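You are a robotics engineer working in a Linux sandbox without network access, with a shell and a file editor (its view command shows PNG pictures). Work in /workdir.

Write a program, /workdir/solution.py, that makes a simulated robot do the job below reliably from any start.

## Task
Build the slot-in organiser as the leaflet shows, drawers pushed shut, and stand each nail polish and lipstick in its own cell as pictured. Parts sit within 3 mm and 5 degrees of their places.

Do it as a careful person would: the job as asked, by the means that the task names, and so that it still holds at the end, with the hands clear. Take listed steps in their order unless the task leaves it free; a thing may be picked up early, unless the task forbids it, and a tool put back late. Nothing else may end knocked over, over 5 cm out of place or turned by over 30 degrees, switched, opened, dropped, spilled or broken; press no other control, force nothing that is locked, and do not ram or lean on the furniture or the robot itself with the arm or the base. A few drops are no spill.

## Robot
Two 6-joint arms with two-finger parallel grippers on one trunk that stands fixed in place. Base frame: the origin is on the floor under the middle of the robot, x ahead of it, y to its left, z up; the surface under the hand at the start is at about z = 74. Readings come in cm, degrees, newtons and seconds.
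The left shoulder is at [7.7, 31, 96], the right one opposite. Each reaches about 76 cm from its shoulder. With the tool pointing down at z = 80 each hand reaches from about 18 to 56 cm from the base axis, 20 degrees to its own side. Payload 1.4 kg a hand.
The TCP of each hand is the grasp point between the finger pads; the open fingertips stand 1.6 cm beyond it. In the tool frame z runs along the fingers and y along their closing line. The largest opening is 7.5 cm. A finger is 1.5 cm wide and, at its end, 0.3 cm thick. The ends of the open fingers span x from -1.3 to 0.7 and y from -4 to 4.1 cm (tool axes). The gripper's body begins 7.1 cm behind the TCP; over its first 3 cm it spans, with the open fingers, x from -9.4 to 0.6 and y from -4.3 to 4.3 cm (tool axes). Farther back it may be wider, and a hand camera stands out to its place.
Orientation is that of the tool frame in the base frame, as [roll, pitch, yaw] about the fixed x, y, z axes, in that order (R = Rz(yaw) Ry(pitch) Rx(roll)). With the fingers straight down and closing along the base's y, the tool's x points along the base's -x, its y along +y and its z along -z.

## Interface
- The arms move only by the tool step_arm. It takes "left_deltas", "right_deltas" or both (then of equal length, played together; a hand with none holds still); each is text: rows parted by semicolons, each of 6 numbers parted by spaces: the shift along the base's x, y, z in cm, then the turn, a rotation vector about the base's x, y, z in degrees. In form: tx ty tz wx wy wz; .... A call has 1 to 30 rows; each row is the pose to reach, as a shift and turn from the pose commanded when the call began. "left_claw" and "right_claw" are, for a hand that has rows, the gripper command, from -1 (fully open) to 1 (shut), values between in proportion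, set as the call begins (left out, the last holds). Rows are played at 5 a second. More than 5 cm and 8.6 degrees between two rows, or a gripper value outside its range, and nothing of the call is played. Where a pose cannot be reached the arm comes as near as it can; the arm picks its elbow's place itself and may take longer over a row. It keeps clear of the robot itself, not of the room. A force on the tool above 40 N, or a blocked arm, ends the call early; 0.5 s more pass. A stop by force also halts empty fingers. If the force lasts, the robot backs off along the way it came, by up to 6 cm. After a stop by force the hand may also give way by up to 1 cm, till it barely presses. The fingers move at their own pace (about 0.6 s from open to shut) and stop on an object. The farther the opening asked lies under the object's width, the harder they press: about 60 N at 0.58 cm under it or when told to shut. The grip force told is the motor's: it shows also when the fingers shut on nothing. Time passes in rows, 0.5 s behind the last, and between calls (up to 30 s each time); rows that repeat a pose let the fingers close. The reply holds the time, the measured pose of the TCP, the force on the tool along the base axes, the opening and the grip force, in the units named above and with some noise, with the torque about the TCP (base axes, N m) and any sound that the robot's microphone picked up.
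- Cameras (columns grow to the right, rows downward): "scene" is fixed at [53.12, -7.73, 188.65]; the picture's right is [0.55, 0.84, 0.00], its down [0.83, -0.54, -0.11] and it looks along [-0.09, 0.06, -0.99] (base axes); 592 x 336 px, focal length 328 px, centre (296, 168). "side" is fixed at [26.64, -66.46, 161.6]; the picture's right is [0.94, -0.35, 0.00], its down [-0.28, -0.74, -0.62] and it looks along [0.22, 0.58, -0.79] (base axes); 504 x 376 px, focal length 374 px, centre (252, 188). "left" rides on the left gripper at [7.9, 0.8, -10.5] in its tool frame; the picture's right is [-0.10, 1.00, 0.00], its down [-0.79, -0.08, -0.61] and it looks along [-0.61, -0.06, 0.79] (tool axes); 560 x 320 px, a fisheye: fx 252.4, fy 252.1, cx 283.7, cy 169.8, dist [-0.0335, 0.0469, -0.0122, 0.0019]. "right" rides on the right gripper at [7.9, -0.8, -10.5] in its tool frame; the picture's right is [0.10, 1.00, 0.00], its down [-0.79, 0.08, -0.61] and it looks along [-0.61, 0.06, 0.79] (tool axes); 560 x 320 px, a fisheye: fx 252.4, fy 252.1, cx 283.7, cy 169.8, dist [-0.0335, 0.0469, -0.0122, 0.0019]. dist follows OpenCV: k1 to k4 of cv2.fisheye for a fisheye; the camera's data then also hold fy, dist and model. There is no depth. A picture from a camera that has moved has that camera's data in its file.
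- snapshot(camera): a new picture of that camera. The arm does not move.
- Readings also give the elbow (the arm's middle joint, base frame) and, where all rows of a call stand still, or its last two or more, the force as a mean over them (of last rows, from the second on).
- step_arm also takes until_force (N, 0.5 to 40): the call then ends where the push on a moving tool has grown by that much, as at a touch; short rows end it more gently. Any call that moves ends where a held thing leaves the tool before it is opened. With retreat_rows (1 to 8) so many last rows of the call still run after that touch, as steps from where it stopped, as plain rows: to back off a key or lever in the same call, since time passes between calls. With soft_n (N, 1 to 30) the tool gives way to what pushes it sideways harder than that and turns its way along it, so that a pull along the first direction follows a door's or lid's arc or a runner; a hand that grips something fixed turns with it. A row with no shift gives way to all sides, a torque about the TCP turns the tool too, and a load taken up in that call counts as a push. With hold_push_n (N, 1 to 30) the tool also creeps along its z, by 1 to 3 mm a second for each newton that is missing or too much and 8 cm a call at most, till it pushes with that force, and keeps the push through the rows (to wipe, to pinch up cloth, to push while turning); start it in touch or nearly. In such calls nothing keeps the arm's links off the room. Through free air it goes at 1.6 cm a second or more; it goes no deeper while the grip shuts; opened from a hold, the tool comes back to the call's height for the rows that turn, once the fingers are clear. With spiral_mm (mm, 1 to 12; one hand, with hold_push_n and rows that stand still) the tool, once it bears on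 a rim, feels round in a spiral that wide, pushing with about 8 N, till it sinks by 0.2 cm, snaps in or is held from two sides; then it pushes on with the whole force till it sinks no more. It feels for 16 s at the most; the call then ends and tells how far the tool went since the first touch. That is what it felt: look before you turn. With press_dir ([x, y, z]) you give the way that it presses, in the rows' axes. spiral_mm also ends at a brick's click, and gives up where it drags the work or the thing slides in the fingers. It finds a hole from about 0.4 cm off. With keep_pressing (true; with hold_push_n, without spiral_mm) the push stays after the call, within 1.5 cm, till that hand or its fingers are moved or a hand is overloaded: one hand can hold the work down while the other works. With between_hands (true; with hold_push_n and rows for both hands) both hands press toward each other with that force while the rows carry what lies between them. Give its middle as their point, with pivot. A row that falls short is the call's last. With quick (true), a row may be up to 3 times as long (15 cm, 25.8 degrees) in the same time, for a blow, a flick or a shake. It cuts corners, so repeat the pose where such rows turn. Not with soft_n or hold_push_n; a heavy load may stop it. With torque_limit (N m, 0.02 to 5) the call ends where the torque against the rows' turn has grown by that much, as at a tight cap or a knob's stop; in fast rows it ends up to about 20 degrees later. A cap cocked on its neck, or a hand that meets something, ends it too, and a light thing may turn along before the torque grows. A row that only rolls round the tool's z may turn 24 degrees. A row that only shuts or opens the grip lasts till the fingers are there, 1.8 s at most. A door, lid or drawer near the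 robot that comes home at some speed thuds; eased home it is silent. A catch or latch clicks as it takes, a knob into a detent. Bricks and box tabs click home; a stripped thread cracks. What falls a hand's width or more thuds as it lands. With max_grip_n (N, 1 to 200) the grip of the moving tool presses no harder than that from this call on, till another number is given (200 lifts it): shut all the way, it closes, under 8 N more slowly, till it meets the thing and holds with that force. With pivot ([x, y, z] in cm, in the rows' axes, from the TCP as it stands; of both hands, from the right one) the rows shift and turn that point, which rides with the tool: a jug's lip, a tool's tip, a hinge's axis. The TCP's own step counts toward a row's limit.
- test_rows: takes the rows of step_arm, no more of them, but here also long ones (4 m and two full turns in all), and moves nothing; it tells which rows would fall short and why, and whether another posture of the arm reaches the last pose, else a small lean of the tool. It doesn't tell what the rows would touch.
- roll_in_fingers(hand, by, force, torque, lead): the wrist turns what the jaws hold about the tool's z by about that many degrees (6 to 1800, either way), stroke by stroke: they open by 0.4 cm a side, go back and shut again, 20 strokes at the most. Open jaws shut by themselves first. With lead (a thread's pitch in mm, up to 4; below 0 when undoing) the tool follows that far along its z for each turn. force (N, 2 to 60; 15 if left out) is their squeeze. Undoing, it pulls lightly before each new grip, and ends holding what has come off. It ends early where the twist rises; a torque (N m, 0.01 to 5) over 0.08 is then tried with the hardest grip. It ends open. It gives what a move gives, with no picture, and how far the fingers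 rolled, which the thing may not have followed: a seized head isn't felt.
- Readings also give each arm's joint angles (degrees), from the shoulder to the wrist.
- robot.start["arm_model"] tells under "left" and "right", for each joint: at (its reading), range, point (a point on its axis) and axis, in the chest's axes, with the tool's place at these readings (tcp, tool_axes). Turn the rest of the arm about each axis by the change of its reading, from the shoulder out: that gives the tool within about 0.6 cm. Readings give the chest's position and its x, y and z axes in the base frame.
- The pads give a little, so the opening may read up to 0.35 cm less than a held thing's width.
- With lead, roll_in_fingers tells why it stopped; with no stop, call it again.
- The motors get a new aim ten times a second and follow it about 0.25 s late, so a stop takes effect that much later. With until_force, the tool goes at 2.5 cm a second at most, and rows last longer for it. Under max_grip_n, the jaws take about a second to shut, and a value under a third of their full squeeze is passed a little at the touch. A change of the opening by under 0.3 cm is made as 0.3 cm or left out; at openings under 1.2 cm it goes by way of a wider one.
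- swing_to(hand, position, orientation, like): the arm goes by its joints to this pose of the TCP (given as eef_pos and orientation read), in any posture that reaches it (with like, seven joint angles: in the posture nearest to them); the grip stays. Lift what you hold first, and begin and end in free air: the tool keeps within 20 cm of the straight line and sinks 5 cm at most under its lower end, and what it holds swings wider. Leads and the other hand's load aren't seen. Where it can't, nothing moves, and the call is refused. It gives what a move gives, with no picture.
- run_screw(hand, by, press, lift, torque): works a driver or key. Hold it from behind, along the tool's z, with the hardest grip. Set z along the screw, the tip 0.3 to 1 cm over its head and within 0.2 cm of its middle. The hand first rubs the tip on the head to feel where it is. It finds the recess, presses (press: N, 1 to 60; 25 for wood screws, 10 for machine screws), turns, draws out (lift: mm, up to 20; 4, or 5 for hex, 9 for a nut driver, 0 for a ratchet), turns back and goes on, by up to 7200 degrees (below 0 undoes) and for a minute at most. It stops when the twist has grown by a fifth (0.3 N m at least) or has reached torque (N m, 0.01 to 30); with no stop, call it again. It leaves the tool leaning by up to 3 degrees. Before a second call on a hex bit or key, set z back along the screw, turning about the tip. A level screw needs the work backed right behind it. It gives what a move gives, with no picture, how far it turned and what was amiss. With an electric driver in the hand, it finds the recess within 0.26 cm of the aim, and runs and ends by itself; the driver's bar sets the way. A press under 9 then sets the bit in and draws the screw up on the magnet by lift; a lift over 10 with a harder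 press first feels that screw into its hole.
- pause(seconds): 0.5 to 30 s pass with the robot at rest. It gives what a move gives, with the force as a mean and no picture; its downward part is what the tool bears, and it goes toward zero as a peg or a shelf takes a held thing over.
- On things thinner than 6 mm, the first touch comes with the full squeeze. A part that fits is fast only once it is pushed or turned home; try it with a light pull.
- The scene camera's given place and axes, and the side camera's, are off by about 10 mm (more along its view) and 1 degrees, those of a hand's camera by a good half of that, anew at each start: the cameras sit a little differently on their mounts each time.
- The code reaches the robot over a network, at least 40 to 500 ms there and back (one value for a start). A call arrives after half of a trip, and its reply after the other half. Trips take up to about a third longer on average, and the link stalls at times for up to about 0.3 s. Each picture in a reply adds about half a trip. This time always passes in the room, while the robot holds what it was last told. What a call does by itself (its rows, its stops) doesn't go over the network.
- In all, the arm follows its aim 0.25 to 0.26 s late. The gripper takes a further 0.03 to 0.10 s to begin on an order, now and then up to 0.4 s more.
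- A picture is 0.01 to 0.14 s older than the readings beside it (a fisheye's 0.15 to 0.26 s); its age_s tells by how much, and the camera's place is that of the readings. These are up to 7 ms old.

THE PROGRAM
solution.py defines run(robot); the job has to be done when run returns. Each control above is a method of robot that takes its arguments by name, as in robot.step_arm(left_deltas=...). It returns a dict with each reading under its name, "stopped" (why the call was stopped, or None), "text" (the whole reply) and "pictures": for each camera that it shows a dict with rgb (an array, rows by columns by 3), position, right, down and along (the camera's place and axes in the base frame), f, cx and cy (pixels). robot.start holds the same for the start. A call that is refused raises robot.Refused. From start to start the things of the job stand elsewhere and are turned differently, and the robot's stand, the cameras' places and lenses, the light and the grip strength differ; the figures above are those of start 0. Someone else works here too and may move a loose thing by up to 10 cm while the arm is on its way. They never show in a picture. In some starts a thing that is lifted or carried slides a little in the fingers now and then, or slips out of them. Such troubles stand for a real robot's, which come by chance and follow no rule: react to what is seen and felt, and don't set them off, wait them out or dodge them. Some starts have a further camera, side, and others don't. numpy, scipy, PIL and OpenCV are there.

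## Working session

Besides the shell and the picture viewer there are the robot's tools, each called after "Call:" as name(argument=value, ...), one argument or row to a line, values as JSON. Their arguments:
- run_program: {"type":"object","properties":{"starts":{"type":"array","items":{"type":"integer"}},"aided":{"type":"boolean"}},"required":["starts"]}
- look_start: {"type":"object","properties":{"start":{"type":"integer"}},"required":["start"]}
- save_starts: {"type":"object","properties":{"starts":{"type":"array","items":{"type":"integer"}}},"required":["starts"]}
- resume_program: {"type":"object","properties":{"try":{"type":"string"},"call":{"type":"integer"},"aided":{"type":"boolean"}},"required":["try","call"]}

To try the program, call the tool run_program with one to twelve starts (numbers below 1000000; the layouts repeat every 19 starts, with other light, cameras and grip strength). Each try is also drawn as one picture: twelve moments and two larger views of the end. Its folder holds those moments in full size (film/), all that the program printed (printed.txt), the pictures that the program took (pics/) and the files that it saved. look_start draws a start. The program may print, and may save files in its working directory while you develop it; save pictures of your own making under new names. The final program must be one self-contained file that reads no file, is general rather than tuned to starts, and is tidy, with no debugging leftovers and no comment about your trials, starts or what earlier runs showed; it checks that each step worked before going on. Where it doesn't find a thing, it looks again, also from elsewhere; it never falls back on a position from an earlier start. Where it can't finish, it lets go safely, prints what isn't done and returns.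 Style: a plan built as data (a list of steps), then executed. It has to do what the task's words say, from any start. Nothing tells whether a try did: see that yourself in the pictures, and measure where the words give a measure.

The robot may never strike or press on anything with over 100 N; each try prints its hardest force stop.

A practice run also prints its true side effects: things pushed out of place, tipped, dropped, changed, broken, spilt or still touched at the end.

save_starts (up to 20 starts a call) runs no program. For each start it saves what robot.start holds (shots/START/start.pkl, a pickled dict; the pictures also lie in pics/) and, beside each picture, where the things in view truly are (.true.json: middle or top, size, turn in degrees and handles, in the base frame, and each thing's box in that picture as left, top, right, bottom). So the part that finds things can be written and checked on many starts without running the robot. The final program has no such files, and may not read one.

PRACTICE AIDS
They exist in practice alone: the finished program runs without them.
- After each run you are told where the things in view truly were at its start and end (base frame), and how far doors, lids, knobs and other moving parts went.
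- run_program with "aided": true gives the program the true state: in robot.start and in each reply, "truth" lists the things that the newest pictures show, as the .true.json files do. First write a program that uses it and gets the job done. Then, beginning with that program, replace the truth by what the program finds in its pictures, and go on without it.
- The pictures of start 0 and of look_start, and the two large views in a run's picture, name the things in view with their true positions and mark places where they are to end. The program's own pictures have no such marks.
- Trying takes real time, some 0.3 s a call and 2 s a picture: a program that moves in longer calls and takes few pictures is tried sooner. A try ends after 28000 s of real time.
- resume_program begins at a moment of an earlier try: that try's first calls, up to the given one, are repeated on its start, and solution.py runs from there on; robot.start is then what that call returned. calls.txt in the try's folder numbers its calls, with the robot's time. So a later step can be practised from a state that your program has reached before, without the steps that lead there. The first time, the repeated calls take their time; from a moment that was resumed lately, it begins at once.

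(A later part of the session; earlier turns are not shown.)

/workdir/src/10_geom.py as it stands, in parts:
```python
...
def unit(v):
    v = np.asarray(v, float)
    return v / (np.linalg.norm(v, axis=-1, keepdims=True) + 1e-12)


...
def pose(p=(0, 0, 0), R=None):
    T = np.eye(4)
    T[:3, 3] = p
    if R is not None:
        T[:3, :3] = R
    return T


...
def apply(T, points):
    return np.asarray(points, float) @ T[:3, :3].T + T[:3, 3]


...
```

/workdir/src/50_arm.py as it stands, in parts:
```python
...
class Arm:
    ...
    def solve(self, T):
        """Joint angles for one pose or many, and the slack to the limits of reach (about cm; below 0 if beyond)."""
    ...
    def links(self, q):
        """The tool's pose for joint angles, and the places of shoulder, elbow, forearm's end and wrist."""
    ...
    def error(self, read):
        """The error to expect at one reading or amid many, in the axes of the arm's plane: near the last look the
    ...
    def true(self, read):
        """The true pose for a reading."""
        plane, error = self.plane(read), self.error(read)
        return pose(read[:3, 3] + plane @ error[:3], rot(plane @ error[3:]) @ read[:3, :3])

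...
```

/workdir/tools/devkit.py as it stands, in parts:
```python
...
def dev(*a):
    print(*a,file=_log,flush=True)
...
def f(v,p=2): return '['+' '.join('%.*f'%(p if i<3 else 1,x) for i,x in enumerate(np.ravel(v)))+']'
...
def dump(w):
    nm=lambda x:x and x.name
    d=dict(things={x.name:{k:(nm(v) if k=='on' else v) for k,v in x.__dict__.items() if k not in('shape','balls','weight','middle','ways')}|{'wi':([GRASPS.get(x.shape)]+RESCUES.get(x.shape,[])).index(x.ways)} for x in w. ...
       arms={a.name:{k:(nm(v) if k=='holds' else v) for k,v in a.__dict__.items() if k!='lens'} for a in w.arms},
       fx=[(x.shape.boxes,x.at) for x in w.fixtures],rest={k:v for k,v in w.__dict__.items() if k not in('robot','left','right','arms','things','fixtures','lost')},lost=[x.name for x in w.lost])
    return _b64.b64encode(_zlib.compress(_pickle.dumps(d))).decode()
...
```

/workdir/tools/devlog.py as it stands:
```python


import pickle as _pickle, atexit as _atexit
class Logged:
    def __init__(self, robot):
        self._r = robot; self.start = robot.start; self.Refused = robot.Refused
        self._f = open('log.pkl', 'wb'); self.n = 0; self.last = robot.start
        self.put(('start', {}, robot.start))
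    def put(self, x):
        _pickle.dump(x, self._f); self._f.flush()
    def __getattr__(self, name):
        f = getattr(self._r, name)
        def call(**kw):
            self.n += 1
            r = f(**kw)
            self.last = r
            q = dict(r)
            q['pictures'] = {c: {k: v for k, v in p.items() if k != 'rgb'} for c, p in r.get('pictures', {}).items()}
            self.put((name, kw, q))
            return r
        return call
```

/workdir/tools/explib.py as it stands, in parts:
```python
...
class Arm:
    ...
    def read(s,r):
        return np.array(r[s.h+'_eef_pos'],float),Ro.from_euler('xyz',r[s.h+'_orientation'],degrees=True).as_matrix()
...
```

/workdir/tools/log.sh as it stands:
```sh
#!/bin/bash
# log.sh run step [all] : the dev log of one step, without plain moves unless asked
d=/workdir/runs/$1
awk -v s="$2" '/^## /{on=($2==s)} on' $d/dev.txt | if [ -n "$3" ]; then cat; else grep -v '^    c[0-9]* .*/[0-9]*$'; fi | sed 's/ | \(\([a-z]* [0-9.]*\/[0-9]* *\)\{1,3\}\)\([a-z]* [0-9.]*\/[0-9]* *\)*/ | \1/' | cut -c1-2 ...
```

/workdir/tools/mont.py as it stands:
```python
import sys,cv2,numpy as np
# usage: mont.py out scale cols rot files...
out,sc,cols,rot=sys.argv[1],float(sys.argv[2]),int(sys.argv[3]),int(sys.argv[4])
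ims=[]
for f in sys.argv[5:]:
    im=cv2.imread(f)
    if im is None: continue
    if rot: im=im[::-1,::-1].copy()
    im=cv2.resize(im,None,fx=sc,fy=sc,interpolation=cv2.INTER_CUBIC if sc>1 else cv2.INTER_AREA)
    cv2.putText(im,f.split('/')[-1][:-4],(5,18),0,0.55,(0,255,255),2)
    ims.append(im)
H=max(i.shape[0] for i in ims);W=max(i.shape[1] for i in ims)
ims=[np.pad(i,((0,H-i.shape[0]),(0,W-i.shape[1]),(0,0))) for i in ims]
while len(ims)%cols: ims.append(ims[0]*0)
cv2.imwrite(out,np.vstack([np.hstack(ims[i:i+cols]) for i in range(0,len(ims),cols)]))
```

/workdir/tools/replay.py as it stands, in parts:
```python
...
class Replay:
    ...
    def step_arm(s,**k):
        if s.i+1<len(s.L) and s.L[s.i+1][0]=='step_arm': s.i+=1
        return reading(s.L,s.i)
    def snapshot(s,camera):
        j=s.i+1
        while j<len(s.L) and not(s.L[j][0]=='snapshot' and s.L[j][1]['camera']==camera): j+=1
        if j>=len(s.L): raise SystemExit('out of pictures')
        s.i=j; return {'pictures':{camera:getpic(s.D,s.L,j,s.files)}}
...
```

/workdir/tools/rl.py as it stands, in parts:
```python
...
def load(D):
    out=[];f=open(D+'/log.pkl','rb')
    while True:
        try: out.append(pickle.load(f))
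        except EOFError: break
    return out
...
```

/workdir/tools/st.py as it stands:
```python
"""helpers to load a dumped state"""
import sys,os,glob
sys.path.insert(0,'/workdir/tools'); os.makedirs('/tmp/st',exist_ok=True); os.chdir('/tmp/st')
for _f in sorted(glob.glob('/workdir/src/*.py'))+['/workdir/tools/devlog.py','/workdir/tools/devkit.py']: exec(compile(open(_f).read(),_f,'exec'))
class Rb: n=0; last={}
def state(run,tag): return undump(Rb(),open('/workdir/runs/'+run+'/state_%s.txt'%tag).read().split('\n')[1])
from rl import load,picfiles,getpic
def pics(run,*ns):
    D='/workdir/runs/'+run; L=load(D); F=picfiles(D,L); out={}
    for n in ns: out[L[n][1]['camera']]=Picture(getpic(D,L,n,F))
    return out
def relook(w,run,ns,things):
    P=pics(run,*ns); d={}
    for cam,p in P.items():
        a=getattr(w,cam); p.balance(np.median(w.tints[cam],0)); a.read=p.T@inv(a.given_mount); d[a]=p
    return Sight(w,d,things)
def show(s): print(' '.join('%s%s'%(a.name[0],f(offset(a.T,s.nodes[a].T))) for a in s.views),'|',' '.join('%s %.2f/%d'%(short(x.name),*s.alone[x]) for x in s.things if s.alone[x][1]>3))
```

View /workdir/v/a.png

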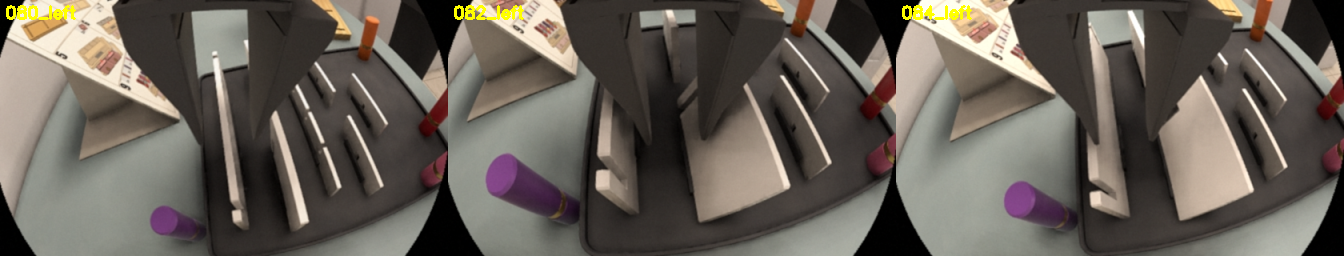

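```bash
cd /workdir; cat > solution.py <<'E'
import numpy as np
def run(robot):
    rows='-0.1015 0.0943 -0.2774 0.0965 0.6370 0.0757;-0.0063 0.2958 -0.8138 0.2746 1.2847 0.2518;0.1288 0.5830 -1.5802 0.5277 2.2104 0.5024;0.2652 0.7993 -2.3466 0.7810 3.1361 0.6830;0.3401 0.9282 -2.8879 0.9588 3.7840 0.7863;0.2769 0.9874 -3.1408 1.0350 4.0617 0.8306'
    R=np.array([[float(v) for v in r.split()] for r in rows.split(';')]); D=np.diff(R,axis=0,prepend=0)
    print(robot.test_rows(left_deltas=rows)['text'][-400:])
    for d in list(D)+[np.zeros(6)]*3:
        r=robot.step_arm(left_deltas=' '.join('%.4f'%v for v in d))
        print(r['time_s'],r['left_eef_pos'],r['left_orientation'],r['left_joint angles'],r['left_wrist_force'],r['stopped'])
        robot.snapshot(camera='left')
        if r['stopped']: break
E
```

```text
(no output)
```

Call:
resume_program(
  try="036_start62",
  call=59,
)

```text
start 62: the program ran to its end; ended at 145 s after 11 calls; force stops 1, the hardest at 40 N; side effects: none; picture: runs/038_start62/film.png
truly, at the start (base frame, cm): organiser base middle [52.6, -8.7, 75.0], turned 80.0 degrees; back panel middle [63.7, 26.5, 77.5], turned -90.0 degrees; side panel middle [59.3, 32.8, 77.5], turned -90.0 degrees; side panel middle [59.3, 20.2, 77.5], turned -90.0 degrees; small drawer middle [49.2, -33.0, 76.7], turned -93.0 degrees; small drawer middle [49.2, -44.5, 76.7], turned 8.0 degrees; top deck middle [61.6, -39.7, 76.2], turned -93.0 degrees; long divider middle [54.9, 26.5, 76.0], turned -90.0 degrees; short divider middle [50.7, 32.5, 76.0], turned -90.0 degrees; short divider middle [50.7, 20.5, 76.0], turned -90.0 degrees; short divider middle [46.5, 26.5, 76.0], turned -90.0 degrees; teal nail polish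 middle [35.5, -29.2, 78.0], turned 152.0 degrees; yellow nail polish middle [40.7, -29.8, 78.5], turned -93.0 degrees; blue nail polish middle [40.0, -48.8, 78.5], turned -153.0 degrees; green nail polish middle [40.4, -35.6, 78.5], turned -93.0 degrees; red lipstick middle [37.9, 31.9, 78.2], turned -134.0 degrees
truly, at the end (base frame, cm): organiser base middle [40.6, -1.5, 75.0], turned -106.0 degrees; back panel middle [63.7, 26.5, 77.5], turned -90.0 degrees; side panel middle [59.1, 32.8, 77.5], turned -90.0 degrees; side panel middle [59.3, 20.2, 77.5], turned -90.0 degrees; small drawer middle [49.2, -33.0, 76.7], turned -93.0 degrees; small drawer middle [49.2, -44.5, 76.7], turned 8.0 degrees; top deck middle [61.6, -39.7, 76.2], turned -93.0 degrees; long divider middle [54.9, 26.5, 76.0], turned -90.0 degrees; short divider middle [50.7, 32.5, 76.0], turned -90.0 degrees; short divider middle [50.7, 20.5, 76.0], turned -90.0 degrees; short divider middle [46.5, 26.5, 76.0], turned -90.0 degrees; teal nail polish middle [35.5, -29.2, 78.0], turned 152.0 degrees; yellow nail polish middle [40.7, -29.8, 78.5], turned -93.0 degrees; blue nail polish middle [40.0, -48.8, 78.5], turned -153.0 degrees; green nail polish middle [40.4, -35.6, 78.5], turned -93.0 degrees; red lipstick middle [37.9, 31.9, 78.2], turned -134.0 degrees
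every row is in reach
140.3 [64.09, 31.55, 87.23] [162.0, -1.7, 85.4] [3.1, 61.4, 0.0, 39.4, 61.2, 91.2, -91.9] [-3.4, -0.2, -0.1] None
141.4 [64.07, 31.74, 86.46] [163.0, -1.7, 85.4] [3.0, 63.0, 0.0, 37.8, 62.1, 91.2, -92.1] [-4.4, 0.1, -1.5] None
142.4 [64.23, 31.9, 85.84] [163.3, -1.8, 85.5] [2.8, 64.5, 0.0, 36.2, 62.5, 91.2, -92.2] [-2.6, 0.5, -0.5] None
143.7 [64.9, 32.01, 86.17] [162.8, -1.9, 85.5] [2.7, 67.9, 0.0, 29.0, 65.9, 91.3, -92.3] [-3.4, 0.3, -1.0] None
145.0 [63.97, 31.94, 85.71] [164.7, -3.2, 85.4] [3.2, 66.2, 0.0, 33.1, 65.3, 92.8, -92.2] [6.5, -2.2, 2.2] stopped in row 1 (left hand): the force on the tool passed its limit at 40 N (the readings are from after the stop); the commanded pose is now the measured one
```

```bash
cd /workdir; cat > /tmp/t.py <<'E'
import sys
exec(open('/workdir/tools/st.py').read())
for D in sorted(glob.glob('/workdir/runs/0[23]*')):
    if not os.path.exists(D+'/log.pkl') or not glob.glob(D+'/state_*'): continue
    try: L=load(D)
    except Exception: continue
    st=sorted((int(open(p).readline()),os.path.basename(p)[6:-4]) for p in glob.glob(D+'/state_*'))
    out=[]; cache={}
    for n,x in enumerate(L):
        if len(x)<3 or not isinstance(x[2],dict) or x[0]!='step_arm' or 'time_s' not in x[2]: continue
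        name,kw,r=x; s='left' if 'left_deltas' in kw else 'right'
        e=r[s+'_joint angles'][3]
        if e<36:
            tag=next((t for c,t in st if c>=n),st[-1][1])
            try: w=cache.get(tag) or cache.setdefault(tag,state(os.path.basename(D),tag))
            except Exception as ex: continue
            a=getattr(w,s); T=pose(r[s+'_eef_pos'],Rotation.from_euler('xyz',r[s+'_orientation'],degrees=True).as_matrix())
            out.append('%d%s e%.0f %.1f/%.1f%s'%(n,s[0],e,a.solve(T)[1],a.solve(a.true(T))[1],'!' if r['stopped'] else ''))
    if out: print(D[-11:],' '.join(out[:9]))
E
python3 /tmp/t.py
```

```text
/022_start3 87l e35 0.9/2.0
024_start12 44l e26 0.3/-0.8 45l e24 0.2/-0.8
024_start17 476l e21 0.1/-0.4 477l e23 0.1/-0.4
026_start13 104r e36 0.9/2.8 106r e21 0.2/2.0 108r e29 0.4/2.3
026_start14 134l e32 0.7/2.7
026_start15 33l e36 1.0/1.1 39l e36 1.0/1.1 51l e34 0.8/1.1 57l e36 0.9/1.1 61l e36 0.9/1.1 69l e33 0.7/1.1 75l e34 0.8/1.1 79l e34 0.8/1.1 87l e30 0.5/1.0
/026_start5 36l e35 0.9/-1.5
/026_start6 493r e26 0.3/-0.9 494r e24 0.2/-1.0
/026_start9 489r e36 1.0/-0.9
027_start24 162l e25 0.2/-0.2 163l e22 0.2/-0.3 164l e20 0.1/-0.3 165l e21 0.1/-0.3 196l e20 0.1/-0.6 197l e20 0.0/-0.6 198l e20 0.1/-0.6 199l e23 0.2/-0.5 230l e23 0.2/-0.6
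027_start33 192r e36 0.9/0.3
028_start35 14r e23 0.2/-0.4 15r e24 0.2/-0.3 16r e24 0.2/-0.4 17r e26 0.3/-0.2 18r e26 0.3/-0.2
029_start43 58l e35 0.9/-0.2 59l e34 0.8/-0.3
029_start45 185r e24 0.2/1.4 187r e33 0.7/1.9 188r e33 0.7/1.9 189r e33 0.7/1.9
029_start46 32l e34 0.8/1.2 35l e29 0.5/1.0 36l e31 0.6/1.1
034_start51 127r e31 0.6/1.8 128r e31 0.6/1.8 129r e28 0.4/1.6
035_start58 106l e32 0.6/-0.0 107l e35 0.8/0.2 114l e36 0.9/0.3 211r e34 0.8/-0.8 212r e34 0.8/-0.7 213r e32 0.7/-0.8
036_start62 60l e31 0.6/-1.0! 62l e31 0.6/-1.0
036_start64 335r e20 0.1/0.8 337r e32 0.6/1.3 338r e32 0.6/1.4 339r e31 0.6/1.3
```

```bash
cd /workdir; python3 tools/mont.py v/a.png 0.8 3 1 $(ls runs/038_start62/pics/*left.png | tail -5) runs/038_start62/film/11*; grep -v '^$' runs/038_start62/printed.txt | tail -3
```

```text
142.4 [64.23, 31.9, 85.84] [163.3, -1.8, 85.5] [2.8, 64.5, 0.0, 36.2, 62.5, 91.2, -92.2] [-2.6, 0.5, -0.5] None
143.7 [64.9, 32.01, 86.17] [162.8, -1.9, 85.5] [2.7, 67.9, 0.0, 29.0, 65.9, 91.3, -92.3] [-3.4, 0.3, -1.0] None
145.0 [63.97, 31.94, 85.71] [164.7, -3.2, 85.4] [3.2, 66.2, 0.0, 33.1, 65.3, 92.8, -92.2] [6.5, -2.2, 2.2] stopped in row 1 (left hand): the force on the tool passed its limit at 40 N (the readings are from after the stop); the commanded pose is now the measured one
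```

View /workdir/v/a.png

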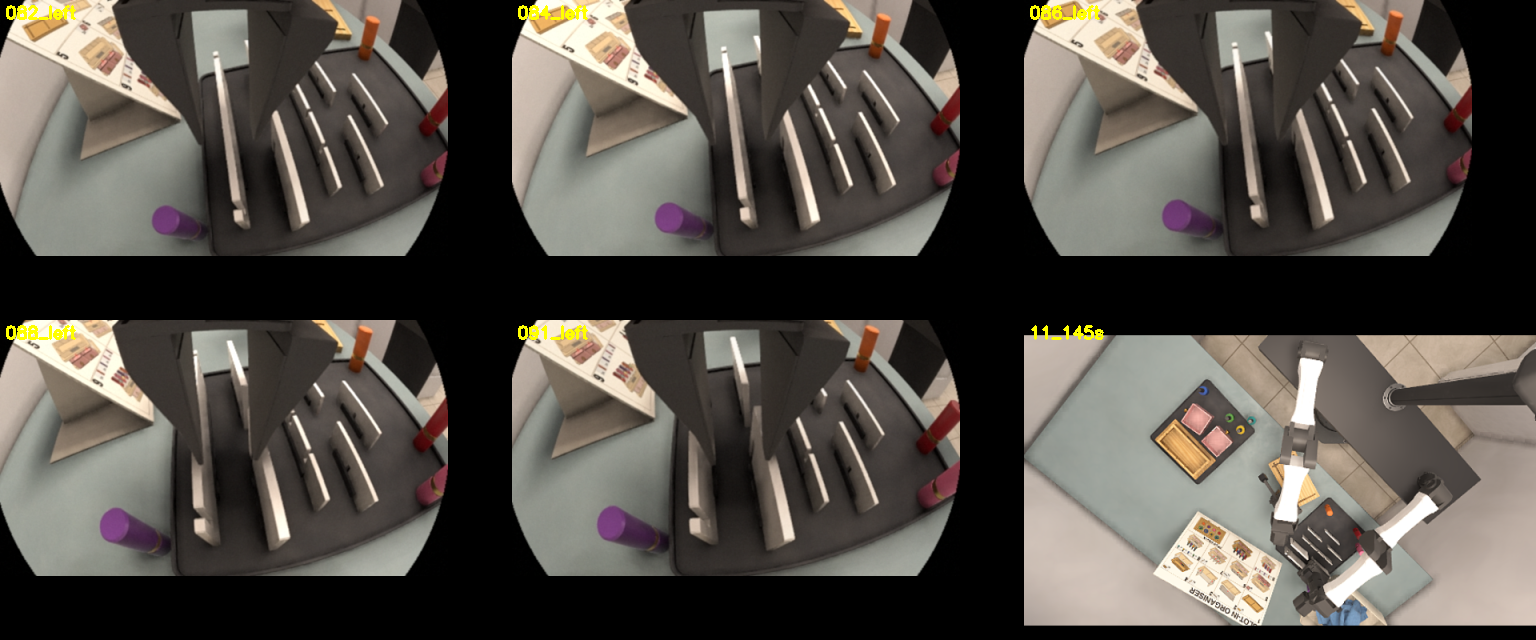

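```bash
cd /workdir; tools/log.sh 036_start62 5 all | grep -v "truth\|facing" | sed 's/ stops so far: 1, the hardest at 40 N//' | cut -c1-175 | sed -n '8,75p'
```

```text
## 5 fit_in left side 1
    c167 t372 l n13 at[33.1 35.1 96.4] off[-0.33 -0.02 -0.04 0.2 -0.3 0.5] F[0 0 0] w1.83/0
    c168 t374 l n2 at[33.1 35.1 96.4] off[-0.33 -0.01 -0.07 0.5 -0.3 0.5] F[-1 -1 -0] w7.47/0
  find rack 1.08 [41.7 27.2 74.0] yaw 91 tilt 0
  L169 0.3s l[-0.06 -0.29 0.43 0.5 -0.9 -0.2] | rac 0.71/70 lefsid 0.44/43 rigsid 0.66/18 
  L169 0.3s l[0.07 -0.23 0.59 0.3 -0.9 -0.5] | rac 0.72/70 lefsid 0.12/55 rigsid 0.70/18 
  L169w 0.4s l[0.22 -0.44 0.73 0.0 -1.2 -1.1] | rac 0.71/70 lefsid 0.14/55 rigsid 0.72/19 
  SEIZE left ways 0 cost 1.8 [-2.5 0.0 4.0] tool tilt 5
    c170 t379 l n12 at[49.9 36.5 87.5] off[-0.19 -0.19 -0.25 0.4 -0.1 0.1] F[-2 -1 0] w7.47/0
  L171 0.4s l[0.02 -0.03 0.01 0.4 0.1 0.0] | lefsid 0.36/64 rac 0.44/76 londiv 0.25/101 
  L171w 0.5s l[0.04 -0.08 0.03 0.5 0.0 0.3] | lefsid 0.36/64 rac 0.44/76 londiv 0.25/101 
FAILED the left side is not where it was
== f5_1 call 171 cpu 74
## 5 fit_in left side 2
    c172 t383 l n12 at[42.6 27.8 101.0] off[-0.23 -0.17 -0.21 0.1 -0.1 0.3] F[2 -1 -1] w7.47/0
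  L173 0.3s l[0.68 0.56 0.22 -1.9 0.2 -1.4] | londiv 0.50/35 rac 0.92/62 rigsid 0.97/44 
    c174 t388 l n12 at[43.2 40.3 92.0] off[-0.26 -0.22 -0.34 0.8 -0.2 -0.2] F[-1 -0 -0] w7.47/0
  L175 0.3s l[-0.24 -0.69 -0.09 0.1 0.4 -0.7] | londiv 0.43/36 rac 0.47/71 lefdiv 0.83/27 
  EXAMINED True lefsid c[46.8 33.1 76.9] yaw -89 tilt 62 err[-1.0 0.1 0.2] true yaw -90.0 tilt 63 z 75.2-78.7/[75.1, 78.4]
  SEIZE left ways 1 cost 7.4 [-3.8 -0.1 3.0] tool tilt 32
    c176 t395 l n10 at[50.0 35.6 83.4] off[-0.30 -0.14 -0.34 0.4 -0.1 -0.0] F[-0 0 -0] w7.47/0
  L177 0.2s l[0.71 -0.14 -0.33 -1.4 0.6 -1.0] | lefsid 0.94/116 rac 0.38/54 londiv 0.82/29 
    c178 t398 l n10 at[51.2 35.5 77.9] off[2.05 -0.20 -1.24 -0.1 -6.5 -0.1] F[-3 0 -0] w7.47/0
    c179 t400 l n9 at[51.4 35.4 79.3] off[0.23 -0.08 -0.56 0.3 -1.2 -0.1] F[1 0 -0] w7.47/0
FAILED something is in the way of the left hand
== f5_2 call 179 cpu 79
## 5 fit_in left side 3
  L180 0.1s r[-0.01 -0.03 -0.00 0.0 0.1 0.0] | bacpan 0.96/113 bas 0.89/160
    c181 t406 r n22 at[20.8 -42.5 102.8] off[-0.18 0.07 -0.28 0.2 -0.1 0.0] F[0 -0 0] w7.41/0
  L182 0.1s l[-0.01 -0.21 -0.03 -0.2 0.3 -0.2] | lefsid 0.95/105 rac 0.50/55 londiv 0.74/17 
    c183 t412 l n27 at[20.4 42.4 103.5] off[-0.53 -0.11 0.40 -0.6 -0.6 -0.5] F[1 0 0] w7.47/0
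  SEIZE left ways 1 cost 11.2 [-3.8 -0.1 3.0] tool tilt 32
    c184 t419 l n27 at[51.7 34.9 82.6] off[1.22 -0.24 -0.01 -0.5 -3.2 0.1] F[-2 -0 -0] w7.47/0
  L185 0.2s l[0.03 0.09 0.05 -0.0 -0.0 -0.0] | lefsid 0.94/121 rac 0.41/55 londiv 0.75/36 
    c186 t422 l n9 at[52.6 35.2 78.1] off[3.29 -0.44 -1.05 -1.0 -9.5 -0.2] F[-3 0 -1] w7.47/0
    c187 t425 l n11 at[53.7 34.9 79.7] off[1.10 -0.31 -0.37 -0.3 -2.9 -0.2] F[1 -0 -1] w7.47/0
FAILED something is in the way of the left hand
== f5_3 call 187 cpu 81
## 5 fit_in left side 4
  L188 0.1s l[-0.05 -0.19 0.10 -0.1 -0.1 0.1] | rac 0.49/53 lefsid 0.94/102 londiv 0.56/8 
    c189 t432 l n27 at[19.4 42.7 103.6] off[-1.55 0.18 0.55 -2.8 -2.2 -1.5] F[-0 0 0] w7.47/0
  SEIZE left ways 1 cost 10.3 [-3.8 -0.1 3.0] tool tilt 32
    c190 t439 l n27 at[50.2 35.2 83.3] off[-0.47 0.21 0.51 0.1 0.8 0.2] F[1 0 0] w7.47/0
  L191 0.2s l[0.02 0.15 -0.11 0.1 -0.1 -0.0] | lefsid 0.95/118 rac 0.45/56 londiv 0.83/34 
    c192 t442 l n10 at[50.8 35.6 78.0] off[1.62 -0.05 -1.04 -0.4 -6.0 0.2] F[-3 1 -1] w7.47/0
    c193 t444 l n9 at[51.8 35.8 79.5] off[0.99 0.11 -0.46 -0.1 -2.8 0.2] F[1 -0 -1] w7.47/0
FAILED something is in the way of the left hand
== f5_4 call 193 cpu 83
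## 5 fit_in left side 5
  L194 0.2s l[-0.14 -0.08 0.03 -0.1 0.2 0.1] | rac 0.46/54 lefsid 0.94/88 londiv 0.82/17 
    c195 t451 l n27 at[18.5 42.6 104.2] off[-2.46 0.05 1.09 -4.5 -4.0 -3.2] F[0 0 -0] w7.47/0
  SEIZE left ways 1 cost 12.8 [-3.8 -0.1 3.0] tool tilt 32
    c196 t458 l n27 at[50.8 35.1 82.7] off[0.32 -0.06 0.04 -0.3 -1.4 0.1] F[-2 0 -1] w7.47/0
  L197 0.2s l[0.11 0.10 0.01 0.0 0.1 -0.1] | lefsid 0.94/119 rac 0.45/56 londiv 0.77/33 
    c198 t460 l n9 at[50.5 35.2 81.7] off[0.00 0.00 0.00 0.0 0.0 0.0] F[-2 0 -1] w7.47/0 left hand out of reach, approached as far as the arm can: row 3 (row 3: joint 4 at its
FAILED the left arm could not go on
== f5_5 call 198 cpu 85
## 5 fit_in left side 6
    c199 t462 l n9 at[50.4 35.3 83.1] off[-0.14 0.03 -0.63 0.2 1.3 -0.1] F[-1 -0 -2] w7.47/0
  L200 0.1s l[-0.08 0.05 -0.01 0.0 -0.0 0.1] | lefsid 0.94/119 londiv 0.78/33 rac 0.41/56 
    c201 t468 l n24 at[17.6 42.9 104.4] off[-3.33 0.32 1.37 -5.7 -4.6 -4.0] F[1 -0 -0] w7.47/0
  SEIZE left ways 1 cost 13.9 [-3.8 -0.1 3.0] tool tilt 32
    c202 t475 l n27 at[49.8 35.4 83.1] off[-0.42 0.28 0.37 -0.2 0.3 -0.2] F[-2 0 -1] w7.47/0
  L203 0.2s l[0.04 -0.00 -0.01 0.1 0.0 -0.0] | lefsid 0.94/117 rac 0.38/56 londiv 0.75/32 
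    c204 t477 l n9 at[49.4 35.5 81.9] off[0.00 0.00 0.00 0.0 0.0 0.0] F[-7 1 -2] w7.47/0 left hand out of reach, approached as far as the arm can: row 3 (row 3: joint 4 at its
FAILED the left arm could not go on
== f5_6 call 204 cpu 86
## 5 fit_in left side 7
```

```bash
cd /workdir; cat > /tmp/t.py <<'E'
import sys
exec(open('/workdir/tools/st.py').read())
L=load('/workdir/runs/036_start62')
for n in (176,178,179,184,186,192,198):
    name,kw,r=L[n]
    print(n,r['left_eef_pos'],r['left_orientation'],r.get('left_joint angles'),r['left_wrist_force'],r['left_moment'])
print(L[198][2]['text'][-500:])
w=state('036_start62','f5_2'); a=w.left; print(f(a.error(a.read)), a.solve(a.aim))
E
python3 /tmp/t.py; python3 tools/mont.py v/a.png 0.55 2 0 runs/036_start62/L0177.jpg runs/036_start62/L0182.jpg
```

```text
176 [49.99, 35.59, 83.44] [-166.0, -18.4, 82.4] [5.0, 57.0, 0.0, 60.1, 76.7, 108.5, -88.0] [-0.1, 0.2, -0.4] [-0.01, 0.02, 0.0]
178 [51.18, 35.5, 77.87] [-162.6, -16.1, 80.6] [4.5, 68.7, 0.0, 50.2, 77.8, 106.8, -89.9] [-2.7, 0.3, -0.5] [-0.01, -0.32, 0.02]
179 [51.41, 35.42, 79.31] [-163.8, -16.6, 80.8] [4.7, 66.6, 0.0, 51.0, 78.1, 107.2, -89.8] [1.0, 0.4, -0.5] [-0.02, 0.02, -0.02]
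184 [51.73, 34.85, 82.61] [-167.2, -16.0, 82.2] [5.1, 61.5, 0.0, 52.4, 78.7, 106.2, -89.1] [-1.8, -0.1, -0.5] [-0.02, -0.19, 0.01]
186 [52.56, 35.23, 78.07] [-165.4, -15.3, 81.0] [4.4, 69.5, 0.0, 47.2, 77.3, 105.9, -90.6] [-2.9, 0.1, -0.8] [-0.04, -0.47, 0.0]
192 [50.8, 35.64, 77.98] [-161.9, -15.4, 80.5] [4.2, 68.1, 0.0, 51.1, 78.1, 106.3, -90.4] [-3.2, 1.0, -0.7] [-0.04, -0.47, -0.02]
198 [50.55, 35.24, 81.7] [-164.0, -15.5, 81.1] [4.7, 61.7, 0.0, 54.6, 79.1, 106.1, -89.9] [-1.7, 0.1, -1.2] [-0.02, -0.37, -0.01]
 degrees)
right_eef_pos: [20.71, -42.43, 102.75]
right_orientation: [179.7, 9.9, 140.0]
right_wrist_force: [0.5, 1.1, -0.1]
right_moment: [0.03, -0.01, 0.0]
right_grip_width: 7.41
right_gripper_force: 0.1
right_joint angles: [-40.3, -15.6, 0.0, 106.2, 79.5, 89.7, -0.3]
right_elbow: [2.1, -26.69, 121.39]
left joints allow a turn about the tool's z of: [20.0, 0.0]
chest position: [-0.0, 0.0, 95.99]
chest axes: [[1.0, 0.0, 0.0], [0.0, 1.0, 0.0], [0.0, 0.0, 1.0]]
stops so far: 1, the hardest at 40 N
[-1.17 0.19 -0.35 -0.2 4.7 5.1] (array([  4.49,  67.  ,  48.96,  80.75, 106.81, -89.94]), np.float64(1.4498787007875051))
```

View /workdir/v/a.png

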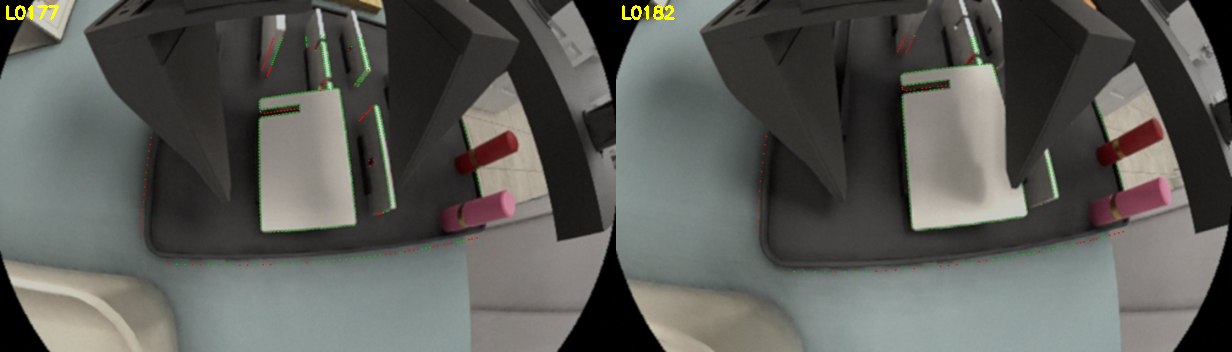

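```bash
cd /workdir; cat > /tmp/t.py <<'E'
import sys,re
exec(open('/workdir/tools/st.py').read())
rows=[]
for D in sorted(glob.glob('/workdir/runs/0[23]*')):
    if not os.path.exists(D+'/log.pkl') or not os.path.exists(D+'/dev.txt'): continue
    try: L=load(D)
    except Exception: continue
    txt=open(D+'/dev.txt').read()
    ms=list(re.finditer(r'^    c(\d+) t\d+ ([lr]) n\d+ at\[(.*?)\] off\[(.*?)\]',txt,re.M))
    if not ms or int(ms[0][1])>3: continue
    for m in ms:
        n=int(m[1])
        if n>=len(L) or 'time_s' not in L[n][2]: continue
        r=L[n][2]; s='left' if m[2]=='l' else 'right'; q=r[s+'_joint angles']; off=np.array(m[4].split(),float)
        rows.append((D[-11:],n,s,q[4],q[5],q[6],np.linalg.norm(off[3:]),np.linalg.norm(r[s+'_moment']),r[s+'_eef_pos'][2]))
import pickle; pickle.dump(rows,open('/tmp/q4.pkl','wb'))
hi=[r for r in rows if r[3]>72]
print(len(rows),len(hi))
for r in hi:
    if r[6]>2.3: print(r[0],r[1],r[2][0],'q4 %.0f q5 %.0f q6 %.0f off %.1f M %.2f z %.0f'%r[3:])
a=np.array([r[3:] for r in hi])
for lo in range(-120,120,30):
    m=(a[:,2]>=lo)&(a[:,2]<lo+30)&(a[:,3]<2.3); print(lo,m.sum(),np.sort(a[m,0])[-6:])
print([L[n][2]['left_joint angles'] for L in [load('/workdir/runs/036_start62')] for n in (1,2,183)])
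E
python3 /tmp/t.py
```

```text
21662 2468
/022_start3 186 r q4 76 q5 90 q6 -1 off 3.8 M 0.06 z 87
/023_start1 205 l q4 82 q5 18 q6 58 off 55.9 M 0.05 z 113
/024_start1 195 r q4 75 q5 91 q6 -1 off 5.5 M 0.06 z 96
024_start12 45 l q4 75 q5 88 q6 12 off 3.7 M 0.05 z 76
024_start13 38 r q4 75 q5 89 q6 41 off 80.0 M 0.06 z 87
024_start14 226 l q4 74 q5 100 q6 -40 off 93.6 M 0.11 z 92
024_start14 270 l q4 76 q5 94 q6 -10 off 20.5 M 0.04 z 102
024_start15 18 l q4 76 q5 89 q6 10 off 3.4 M 0.04 z 103
024_start17 470 r q4 81 q5 91 q6 -5 off 14.1 M 0.06 z 108
024_start17 472 l q4 78 q5 69 q6 -44 off 84.9 M 0.06 z 94
024_start17 476 l q4 86 q5 90 q6 -103 off 6.5 M 0.13 z 81
024_start17 478 l q4 78 q5 90 q6 -31 off 62.9 M 0.07 z 105
024_start17 626 l q4 79 q5 90 q6 -70 off 25.1 M 0.06 z 98
025_start14 29 l q4 81 q5 91 q6 40 off 51.6 M 0.05 z 95
026_start14 177 l q4 77 q5 97 q6 -34 off 102.3 M 0.02 z 94
026_start14 209 l q4 77 q5 93 q6 -10 off 20.6 M 0.08 z 102
026_start14 230 l q4 78 q5 37 q6 43 off 27.9 M 0.05 z 95
026_start14 264 l q4 78 q5 26 q6 20 off 60.7 M 0.05 z 104
026_start15 105 l q4 73 q5 87 q6 17 off 6.9 M 0.05 z 103
026_start15 752 l q4 78 q5 98 q6 -42 off 99.0 M 0.07 z 104
026_start15 776 l q4 78 q5 93 q6 -17 off 34.1 M 0.06 z 103
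026_start18 66 l q4 76 q5 91 q6 77 off 22.8 M 0.05 z 91
026_start18 608 l q4 80 q5 93 q6 -40 off 84.8 M 0.03 z 103
026_start18 640 l q4 73 q5 77 q6 -45 off 3.8 M 0.06 z 96
/026_start2 482 r q4 79 q5 79 q6 80 off 27.9 M 0.05 z 94
/026_start2 564 l q4 80 q5 89 q6 21 off 4.4 M 0.02 z 101
/026_start2 591 l q4 80 q5 88 q6 -24 off 101.9 M 0.02 z 98
/026_start4 519 r q4 80 q5 75 q6 75 off 27.7 M 0.06 z 94
/026_start4 623 l q4 80 q5 95 q6 -61 off 38.8 M 0.06 z 98
/026_start4 656 l q4 82 q5 97 q6 -50 off 66.7 M 0.10 z 98
/026_start6 95 l q4 74 q5 90 q6 -60 off 34.4 M 0.07 z 88
/026_start6 477 r q4 74 q5 84 q6 50 off 2.4 M 0.02 z 90
/026_start6 487 r q4 80 q5 97 q6 -70 off 45.9 M 0.05 z 96
/026_start6 493 r q4 85 q5 100 q6 -101 off 3.7 M 0.17 z 93
/026_start6 494 r q4 84 q5 99 q6 -101 off 4.1 M 0.13 z 95
/026_start6 495 r q4 81 q5 82 q6 87 off 25.5 M 0.06 z 101
/026_start6 605 l q4 73 q5 93 q6 -86 off 7.1 M 0.03 z 94
/026_start6 629 l q4 73 q5 90 q6 44 off 62.8 M 0.03 z 90
/026_start6 639 l q4 81 q5 89 q6 -40 off 51.3 M 0.03 z 103
/026_start6 666 l q4 77 q5 93 q6 -61 off 51.4 M 0.04 z 98
/026_start9 82 l q4 76 q5 94 q6 -88 off 23.2 M 0.01 z 90
/026_start9 200 r q4 75 q5 90 q6 -85 off 5.7 M 0.07 z 88
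/026_start9 591 l q4 79 q5 89 q6 -45 off 53.0 M 0.06 z 98
/026_start9 649 l q4 76 q5 92 q6 -43 off 58.0 M 0.07 z 98
027_start19 540 l q4 73 q5 90 q6 -54 off 53.2 M 0.04 z 94
027_start19 646 l q4 78 q5 90 q6 -52 off 39.6 M 0.05 z 98
027_start19 678 l q4 79 q5 97 q6 -83 off 27.1 M 0.05 z 111
027_start22 523 l q4 82 q5 92 q6 -47 off 59.2 M 0.06 z 99
027_start22 558 l q4 82 q5 98 q6 -87 off 24.8 M 0.05 z 101
027_start22 593 l q4 79 q5 99 q6 -42 off 87.0 M 0.05 z 104
027_start22 618 l q4 80 q5 91 q6 -5 off 13.8 M 0.05 z 107
027_start24 163 l q4 73 q5 119 q6 -96 off 2.8 M 0.15 z 86
027_start24 197 l q4 76 q5 105 q6 -98 off 4.2 M 0.45 z 86
027_start24 231 l q4 76 q5 105 q6 -98 off 4.0 M 0.49 z 86
027_start24 265 l q4 77 q5 104 q6 -98 off 3.7 M 0.42 z 86
027_start27 37 r q4 72 q5 90 q6 60 off 32.5 M 0.05 z 88
027_start27 660 l q4 80 q5 91 q6 -43 off 87.9 M 0.06 z 98
027_start27 685 r q4 75 q5 76 q6 -61 off 34.5 M 0.06 z 88
027_start31 481 r q4 78 q5 80 q6 78 off 27.6 M 0.05 z 95
027_start31 552 r q4 78 q5 87 q6 87 off 13.8 M 0.04 z 94
027_start31 617 l q4 80 q5 91 q6 -38 off 84.8 M 0.05 z 103
027_start31 693 l q4 79 q5 92 q6 -47 off 65.8 M 0.06 z 103
027_start31 731 l q4 77 q5 79 q6 55 off 24.8 M 0.10 z 92
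027_start31 741 l q4 80 q5 95 q6 -70 off 38.2 M 0.04 z 103
027_start32 23 r q4 76 q5 89 q6 59 off 60.3 M 0.05 z 94
027_start32 104 l q4 78 q5 85 q6 102 off 7.2 M 0.06 z 95
027_start33 23 l q4 80 q5 92 q6 44 off 46.3 M 0.02 z 94
027_start33 245 r q4 74 q5 87 q6 -10 off 9.3 M 0.11 z 96
027_start33 618 l q4 82 q5 96 q6 -71 off 37.1 M 0.05 z 101
027_start33 657 l q4 79 q5 96 q6 -41 off 77.7 M 0.05 z 97
027_start33 731 l q4 80 q5 102 q6 -64 off 44.9 M 0.03 z 102
027_start33 757 l q4 81 q5 91 q6 -2 off 10.7 M 0.03 z 107
027_start35 195 r q4 75 q5 81 q6 -58 off 45.8 M 0.06 z 87
027_start35 563 l q4 75 q5 89 q6 -86 off 20.7 M 0.04 z 96
027_start35 599 l q4 81 q5 92 q6 -49 off 40.0 M 0.03 z 99
027_start36 212 l q4 85 q5 35 q6 52 off 72.0 M 0.08 z 113
027_start36 456 l q4 79 q5 100 q6 -80 off 17.2 M 0.03 z 106
027_start36 658 l q4 78 q5 89 q6 -74 off 24.2 M 0.08 z 98
029_start38 616 l q4 77 q5 94 q6 -72 off 31.3 M 0.04 z 103
029_start38 648 l q4 75 q5 81 q6 54 off 18.3 M 0.05 z 92
029_start38 657 l q4 80 q5 97 q6 -59 off 39.4 M 0.03 z 103
029_start39 191 r q4 72 q5 91 q6 -8 off 9.0 M 0.03 z 96
029_start39 278 l q4 76 q5 79 q6 -56 off 4.6 M 0.04 z 94
029_start39 643 l q4 72 q5 100 q6 -67 off 49.9 M 0.06 z 104
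029_start39 671 l q4 81 q5 90 q6 -5 off 14.2 M 0.05 z 107
029_start40 598 l q4 78 q5 90 q6 -57 off 53.6 M 0.02 z 98
029_start42 299 r q4 75 q5 89 q6 84 off 3.3 M 0.09 z 89
029_start42 315 r q4 76 q5 91 q6 -8 off 32.6 M 0.08 z 91
029_start43 745 l q4 76 q5 92 q6 -71 off 24.1 M 0.03 z 103
029_start43 780 l q4 72 q5 92 q6 -51 off 51.5 M 0.08 z 101
029_start43 834 l q4 79 q5 96 q6 -50 off 53.8 M 0.07 z 101
029_start43 862 l q4 80 q5 90 q6 -1 off 6.8 M 0.04 z 106
029_start44 89 l q4 77 q5 89 q6 -59 off 34.4 M 0.09 z 88
029_start46 249 l q4 78 q5 71 q6 -54 off 8.9 M 0.04 z 97
029_start46 636 l q4 80 q5 91 q6 -5 off 13.9 M 0.02 z 107
029_start47 636 l q4 78 q5 93 q6 -41 off 73.9 M 0.04 z 98
029_start47 662 l q4 82 q5 86 q6 69 off 23.1 M 0.05 z 96
029_start47 671 l q4 81 q5 93 q6 -42 off 54.3 M 0.04 z 100
029_start49 201 r q4 76 q5 85 q6 -85 off 18.1 M 0.06 z 88
035_start57 52 l q4 75 q5 83 q6 -67 off 50.7 M 0.06 z 91
035_start60 623 l q4 72 q5 94 q6 4 off 33.6 M 0.05 z 116
036_start61 957 l q4 81 q5 100 q6 -61 off 32.6 M 0.04 z 100
036_start62 178 l q4 78 q5 107 q6 -90 off 6.5 M 0.32 z 78
036_start62 184 l q4 79 q5 106 q6 -89 off 3.2 M 0.19 z 83
036_start62 186 l q4 77 q5 106 q6 -91 off 9.6 M 0.47 z 78
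036_start62 187 l q4 77 q5 106 q6 -91 off 2.9 M 0.18 z 80
036_start62 189 l q4 82 q5 85 q6 -7 off 3.9 M 0.06 z 104
036_start62 192 l q4 78 q5 106 q6 -90 off 6.0 M 0.47 z 78
036_start62 193 l q4 78 q5 106 q6 -90 off 2.8 M 0.26 z 80
036_start62 195 l q4 84 q5 82 q6 -12 off 6.8 M 0.03 z 104
036_start62 201 l q4 86 q5 80 q6 -16 off 8.3 M 0.03 z 104
036_start62 207 l q4 85 q5 81 q6 -15 off 8.0 M 0.01 z 104
036_start62 209 l q4 82 q5 18 q6 -42 off 7.8 M 0.03 z 85
036_start64 1187 r q4 81 q5 93 q6 -95 off 7.3 M 0.04 z 101
-120 309 [81.9 82.2 82.8 82.8 82.8 86.4]
-90 233 [81.6 81.8 82.1 82.4 82.4 82.5]
-60 111 [81.1 81.1 81.5 81.6 81.9 82.3]
-30 499 [80.8 80.9 81.1 81.1 82.2 84.2]
0 741 [82.9 83.  83.1 83.2 83.7 84.2]
30 69 [84.  84.6 84.7 84.7 84.8 84.8]
60 104 [78.  78.  78.5 78.9 79.1 82. ]
90 288 [83.2 83.2 83.2 83.4 83.9 86.3]Traceback (most recent call last):
  File "/tmp/t.py", line 24, in <module>
    print([L[n][2]['left_joint angles'] for L in [load('/workdir/runs/036_start62')] for n in (1,2,183)])
           ~~~~~~~^^^^^^^^^^^^^^^^^^^^^
KeyError: 'left_joint angles'
```

```bash
cd /workdir; cat > /tmp/t.py <<'E'
import sys,re,pickle
exec(open('/workdir/tools/st.py').read())
rows=pickle.load(open('/tmp/q4.pkl','rb')); w=state('036_start62','4')
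out=[]
for r in rows:
    if r[3]<55: continue
    a=getattr(w,r[2]); T,P=a.links(np.array([0,50,60,*r[3:6]]))
    d=unit(P[1]-P[2]); res=[]
    for p in ((8.5,0,-11.5),(-9,0,-8.6)):
        v=apply(T,p)-P[2]; res.append(np.linalg.norm(v-max(0,v@d)*d))
    out.append((*res,r))
out.sort(key=lambda x:x[0]); seen=set()
for x in out[:400]:
    k=(x[2][0],round(x[2][3]/4),round(x[2][4]/4),round(x[2][5]/8))
    if k in seen: continue
    seen.add(k)
    if len(seen)<14: print('%.1f %.1f'%x[:2],x[2][0],x[2][1],x[2][2][0],'q4 %.0f q5 %.0f q6 %.0f off %.1f M %.2f'%x[2][3:8])
print('stalls')
for x in out:
    if x[2][7]>0.125 and 2.3<x[2][6]<12 and x[2][3]>70: print('%.1f %.1f'%x[:2],x[2][0],x[2][1],x[2][2][0],'q4 %.0f q5 %.0f q6 %.0f off %.1f M %.2f'%x[2][3:8])
print('free, rolled')
fr=[r for r in rows if abs(r[5])>70 and r[6]<2 and r[7]<.12]
fr.sort(key=lambda r:-(r[3]+0.6*abs(r[4]-90))); seen=set()
for r in fr:
    k=(r[0],round(r[3]/5),round(r[4]/5),round(r[5]/10))
    if k in seen: continue
    seen.add(k)
    if len(seen)<14: print(r[0],r[1],r[2][0],'q4 %.0f q5 %.0f q6 %.0f'%r[3:6])
E
python3 /tmp/t.py
```

```text
7.0 14.7 029_start38 345 r q4 65 q5 11 q6 52 off 0.4 M 0.02
7.2 14.7 029_start44 393 r q4 76 q5 14 q6 47 off 0.2 M 0.03
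7.2 14.6 027_start33 295 l q4 80 q5 16 q6 38 off 0.4 M 0.03
7.5 14.0 027_start22 170 l q4 78 q5 16 q6 21 off 0.3 M 0.02
7.5 14.8 027_start31 453 l q4 77 q5 19 q6 37 off 0.4 M 0.02
7.5 14.9 /020_start1 100 r q4 74 q5 14 q6 52 off 0.3 M 0.02
7.5 14.9 /020_start1 104 r q4 75 q5 14 q6 52 off 0.3 M 0.04
7.8 14.7 026_start14 146 r q4 72 q5 19 q6 35 off 0.3 M 0.03
7.8 15.0 029_start48 88 r q4 56 q5 8 q6 83 off 0.5 M 0.03
7.8 14.9 029_start45 404 l q4 66 q5 8 q6 77 off 0.3 M 0.09
7.9 15.0 026_start18 558 r q4 72 q5 18 q6 49 off 0.2 M 0.03
7.9 15.0 036_start64 969 r q4 76 q5 20 q6 41 off 0.3 M 0.02
7.9 14.7 /026_start4 144 r q4 73 q5 20 q6 33 off 0.3 M 0.07
stalls
14.9 16.6 027_start24 163 l q4 73 q5 119 q6 -96 off 2.8 M 0.15
16.3 16.5 036_start62 178 l q4 78 q5 107 q6 -90 off 6.5 M 0.32
16.3 16.5 036_start62 193 l q4 78 q5 106 q6 -90 off 2.8 M 0.26
16.3 16.5 036_start62 192 l q4 78 q5 106 q6 -90 off 6.0 M 0.47
16.3 16.5 036_start62 184 l q4 79 q5 106 q6 -89 off 3.2 M 0.19
16.4 16.5 036_start62 186 l q4 77 q5 106 q6 -91 off 9.6 M 0.47
16.4 16.5 036_start62 187 l q4 77 q5 106 q6 -91 off 2.9 M 0.18
16.4 16.5 027_start24 197 l q4 76 q5 105 q6 -98 off 4.2 M 0.45
16.5 16.5 027_start24 231 l q4 76 q5 105 q6 -98 off 4.0 M 0.49
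16.5 16.5 027_start24 265 l q4 77 q5 104 q6 -98 off 3.7 M 0.42
17.1 16.1 /026_start6 493 r q4 85 q5 100 q6 -101 off 3.7 M 0.17
17.1 16.1 /026_start6 494 r q4 84 q5 99 q6 -101 off 4.1 M 0.13
18.0 15.7 024_start17 476 l q4 86 q5 90 q6 -103 off 6.5 M 0.13
free, rolled
/023_start1 218 l q4 74 q5 6 q6 85
027_start31 743 r q4 77 q5 11 q6 84
027_start32 465 l q4 74 q5 8 q6 109
024_start17 455 l q4 81 q5 22 q6 93
024_start17 454 l q4 81 q5 23 q6 93
027_start33 621 r q4 77 q5 17 q6 97
027_start33 620 r q4 77 q5 18 q6 97
/026_start2 455 l q4 77 q5 18 q6 71
027_start22 560 r q4 78 q5 23 q6 92
035_start60 154 l q4 75 q5 20 q6 99
/026_start7 603 r q4 75 q5 20 q6 103
036_start63 383 l q4 76 q5 22 q6 85
027_start27 662 r q4 75 q5 22 q6 95
```

```bash
cd /workdir; cat > /tmp/t.py <<'E'
import pickle,numpy as np
rows=pickle.load(open('/tmp/q4.pkl','rb'))
fr=[r for r in rows if r[4]>97 and r[6]<2 and r[7]<.14]
fr.sort(key=lambda r:-(r[3]+0.45*(r[4]-90))); seen=set()
for r in fr:
    k=(r[0],round(r[3]/5),round(r[4]/5),round(r[5]/10))
    if k in seen: continue
    seen.add(k)
    if len(seen)<22: print(r[0],r[1],r[2][0],'q4 %.0f q5 %.0f q6 %.0f M %.2f'%(*r[3:6],r[7]))
E
python3 /tmp/t.py
```

```text
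035_start56 227 l q4 61 q5 158 q6 -91 M 0.02
036_start61 708 r q4 85 q5 103 q6 37 M 0.03
036_start61 719 r q4 85 q5 102 q6 38 M 0.01
035_start57 102 l q4 66 q5 144 q6 -82 M 0.05
027_start24 165 l q4 77 q5 119 q6 -96 M 0.03
027_start24 162 l q4 73 q5 125 q6 -93 M 0.09
036_start63 355 r q4 56 q5 161 q6 -70 M 0.05
036_start63 126 r q4 63 q5 147 q6 -81 M 0.01
027_start22 594 l q4 79 q5 110 q6 -103 M 0.02
035_start56 71 l q4 57 q5 159 q6 -92 M 0.02
036_start61 706 r q4 82 q5 103 q6 38 M 0.02
027_start32 432 r q4 79 q5 110 q6 78 M 0.04
027_start24 264 l q4 79 q5 111 q6 -96 M 0.04
036_start64 678 r q4 70 q5 129 q6 -70 M 0.03
036_start63 264 l q4 70 q5 128 q6 -66 M 0.02
035_start58 135 l q4 57 q5 157 q6 -94 M 0.05
027_start33 732 l q4 80 q5 107 q6 -97 M 0.02
036_start62 190 l q4 80 q5 107 q6 -89 M 0.07
027_start24 196 l q4 77 q5 111 q6 -96 M 0.09
029_start39 644 l q4 81 q5 103 q6 -103 M 0.06
036_start64 565 r q4 77 q5 110 q6 74 M 0.04
```

```bash
cd /workdir; cat > solution.py <<'E'
def run(robot):
    r=robot.pause(seconds=0.5)
    print(r['left_eef_pos'],r['left_joint angles'],r['left_wrist_force'],r['left_moment'])
    robot.snapshot(camera='scene')
    robot.snapshot(camera='right')
E
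```

```text
(no output)
```

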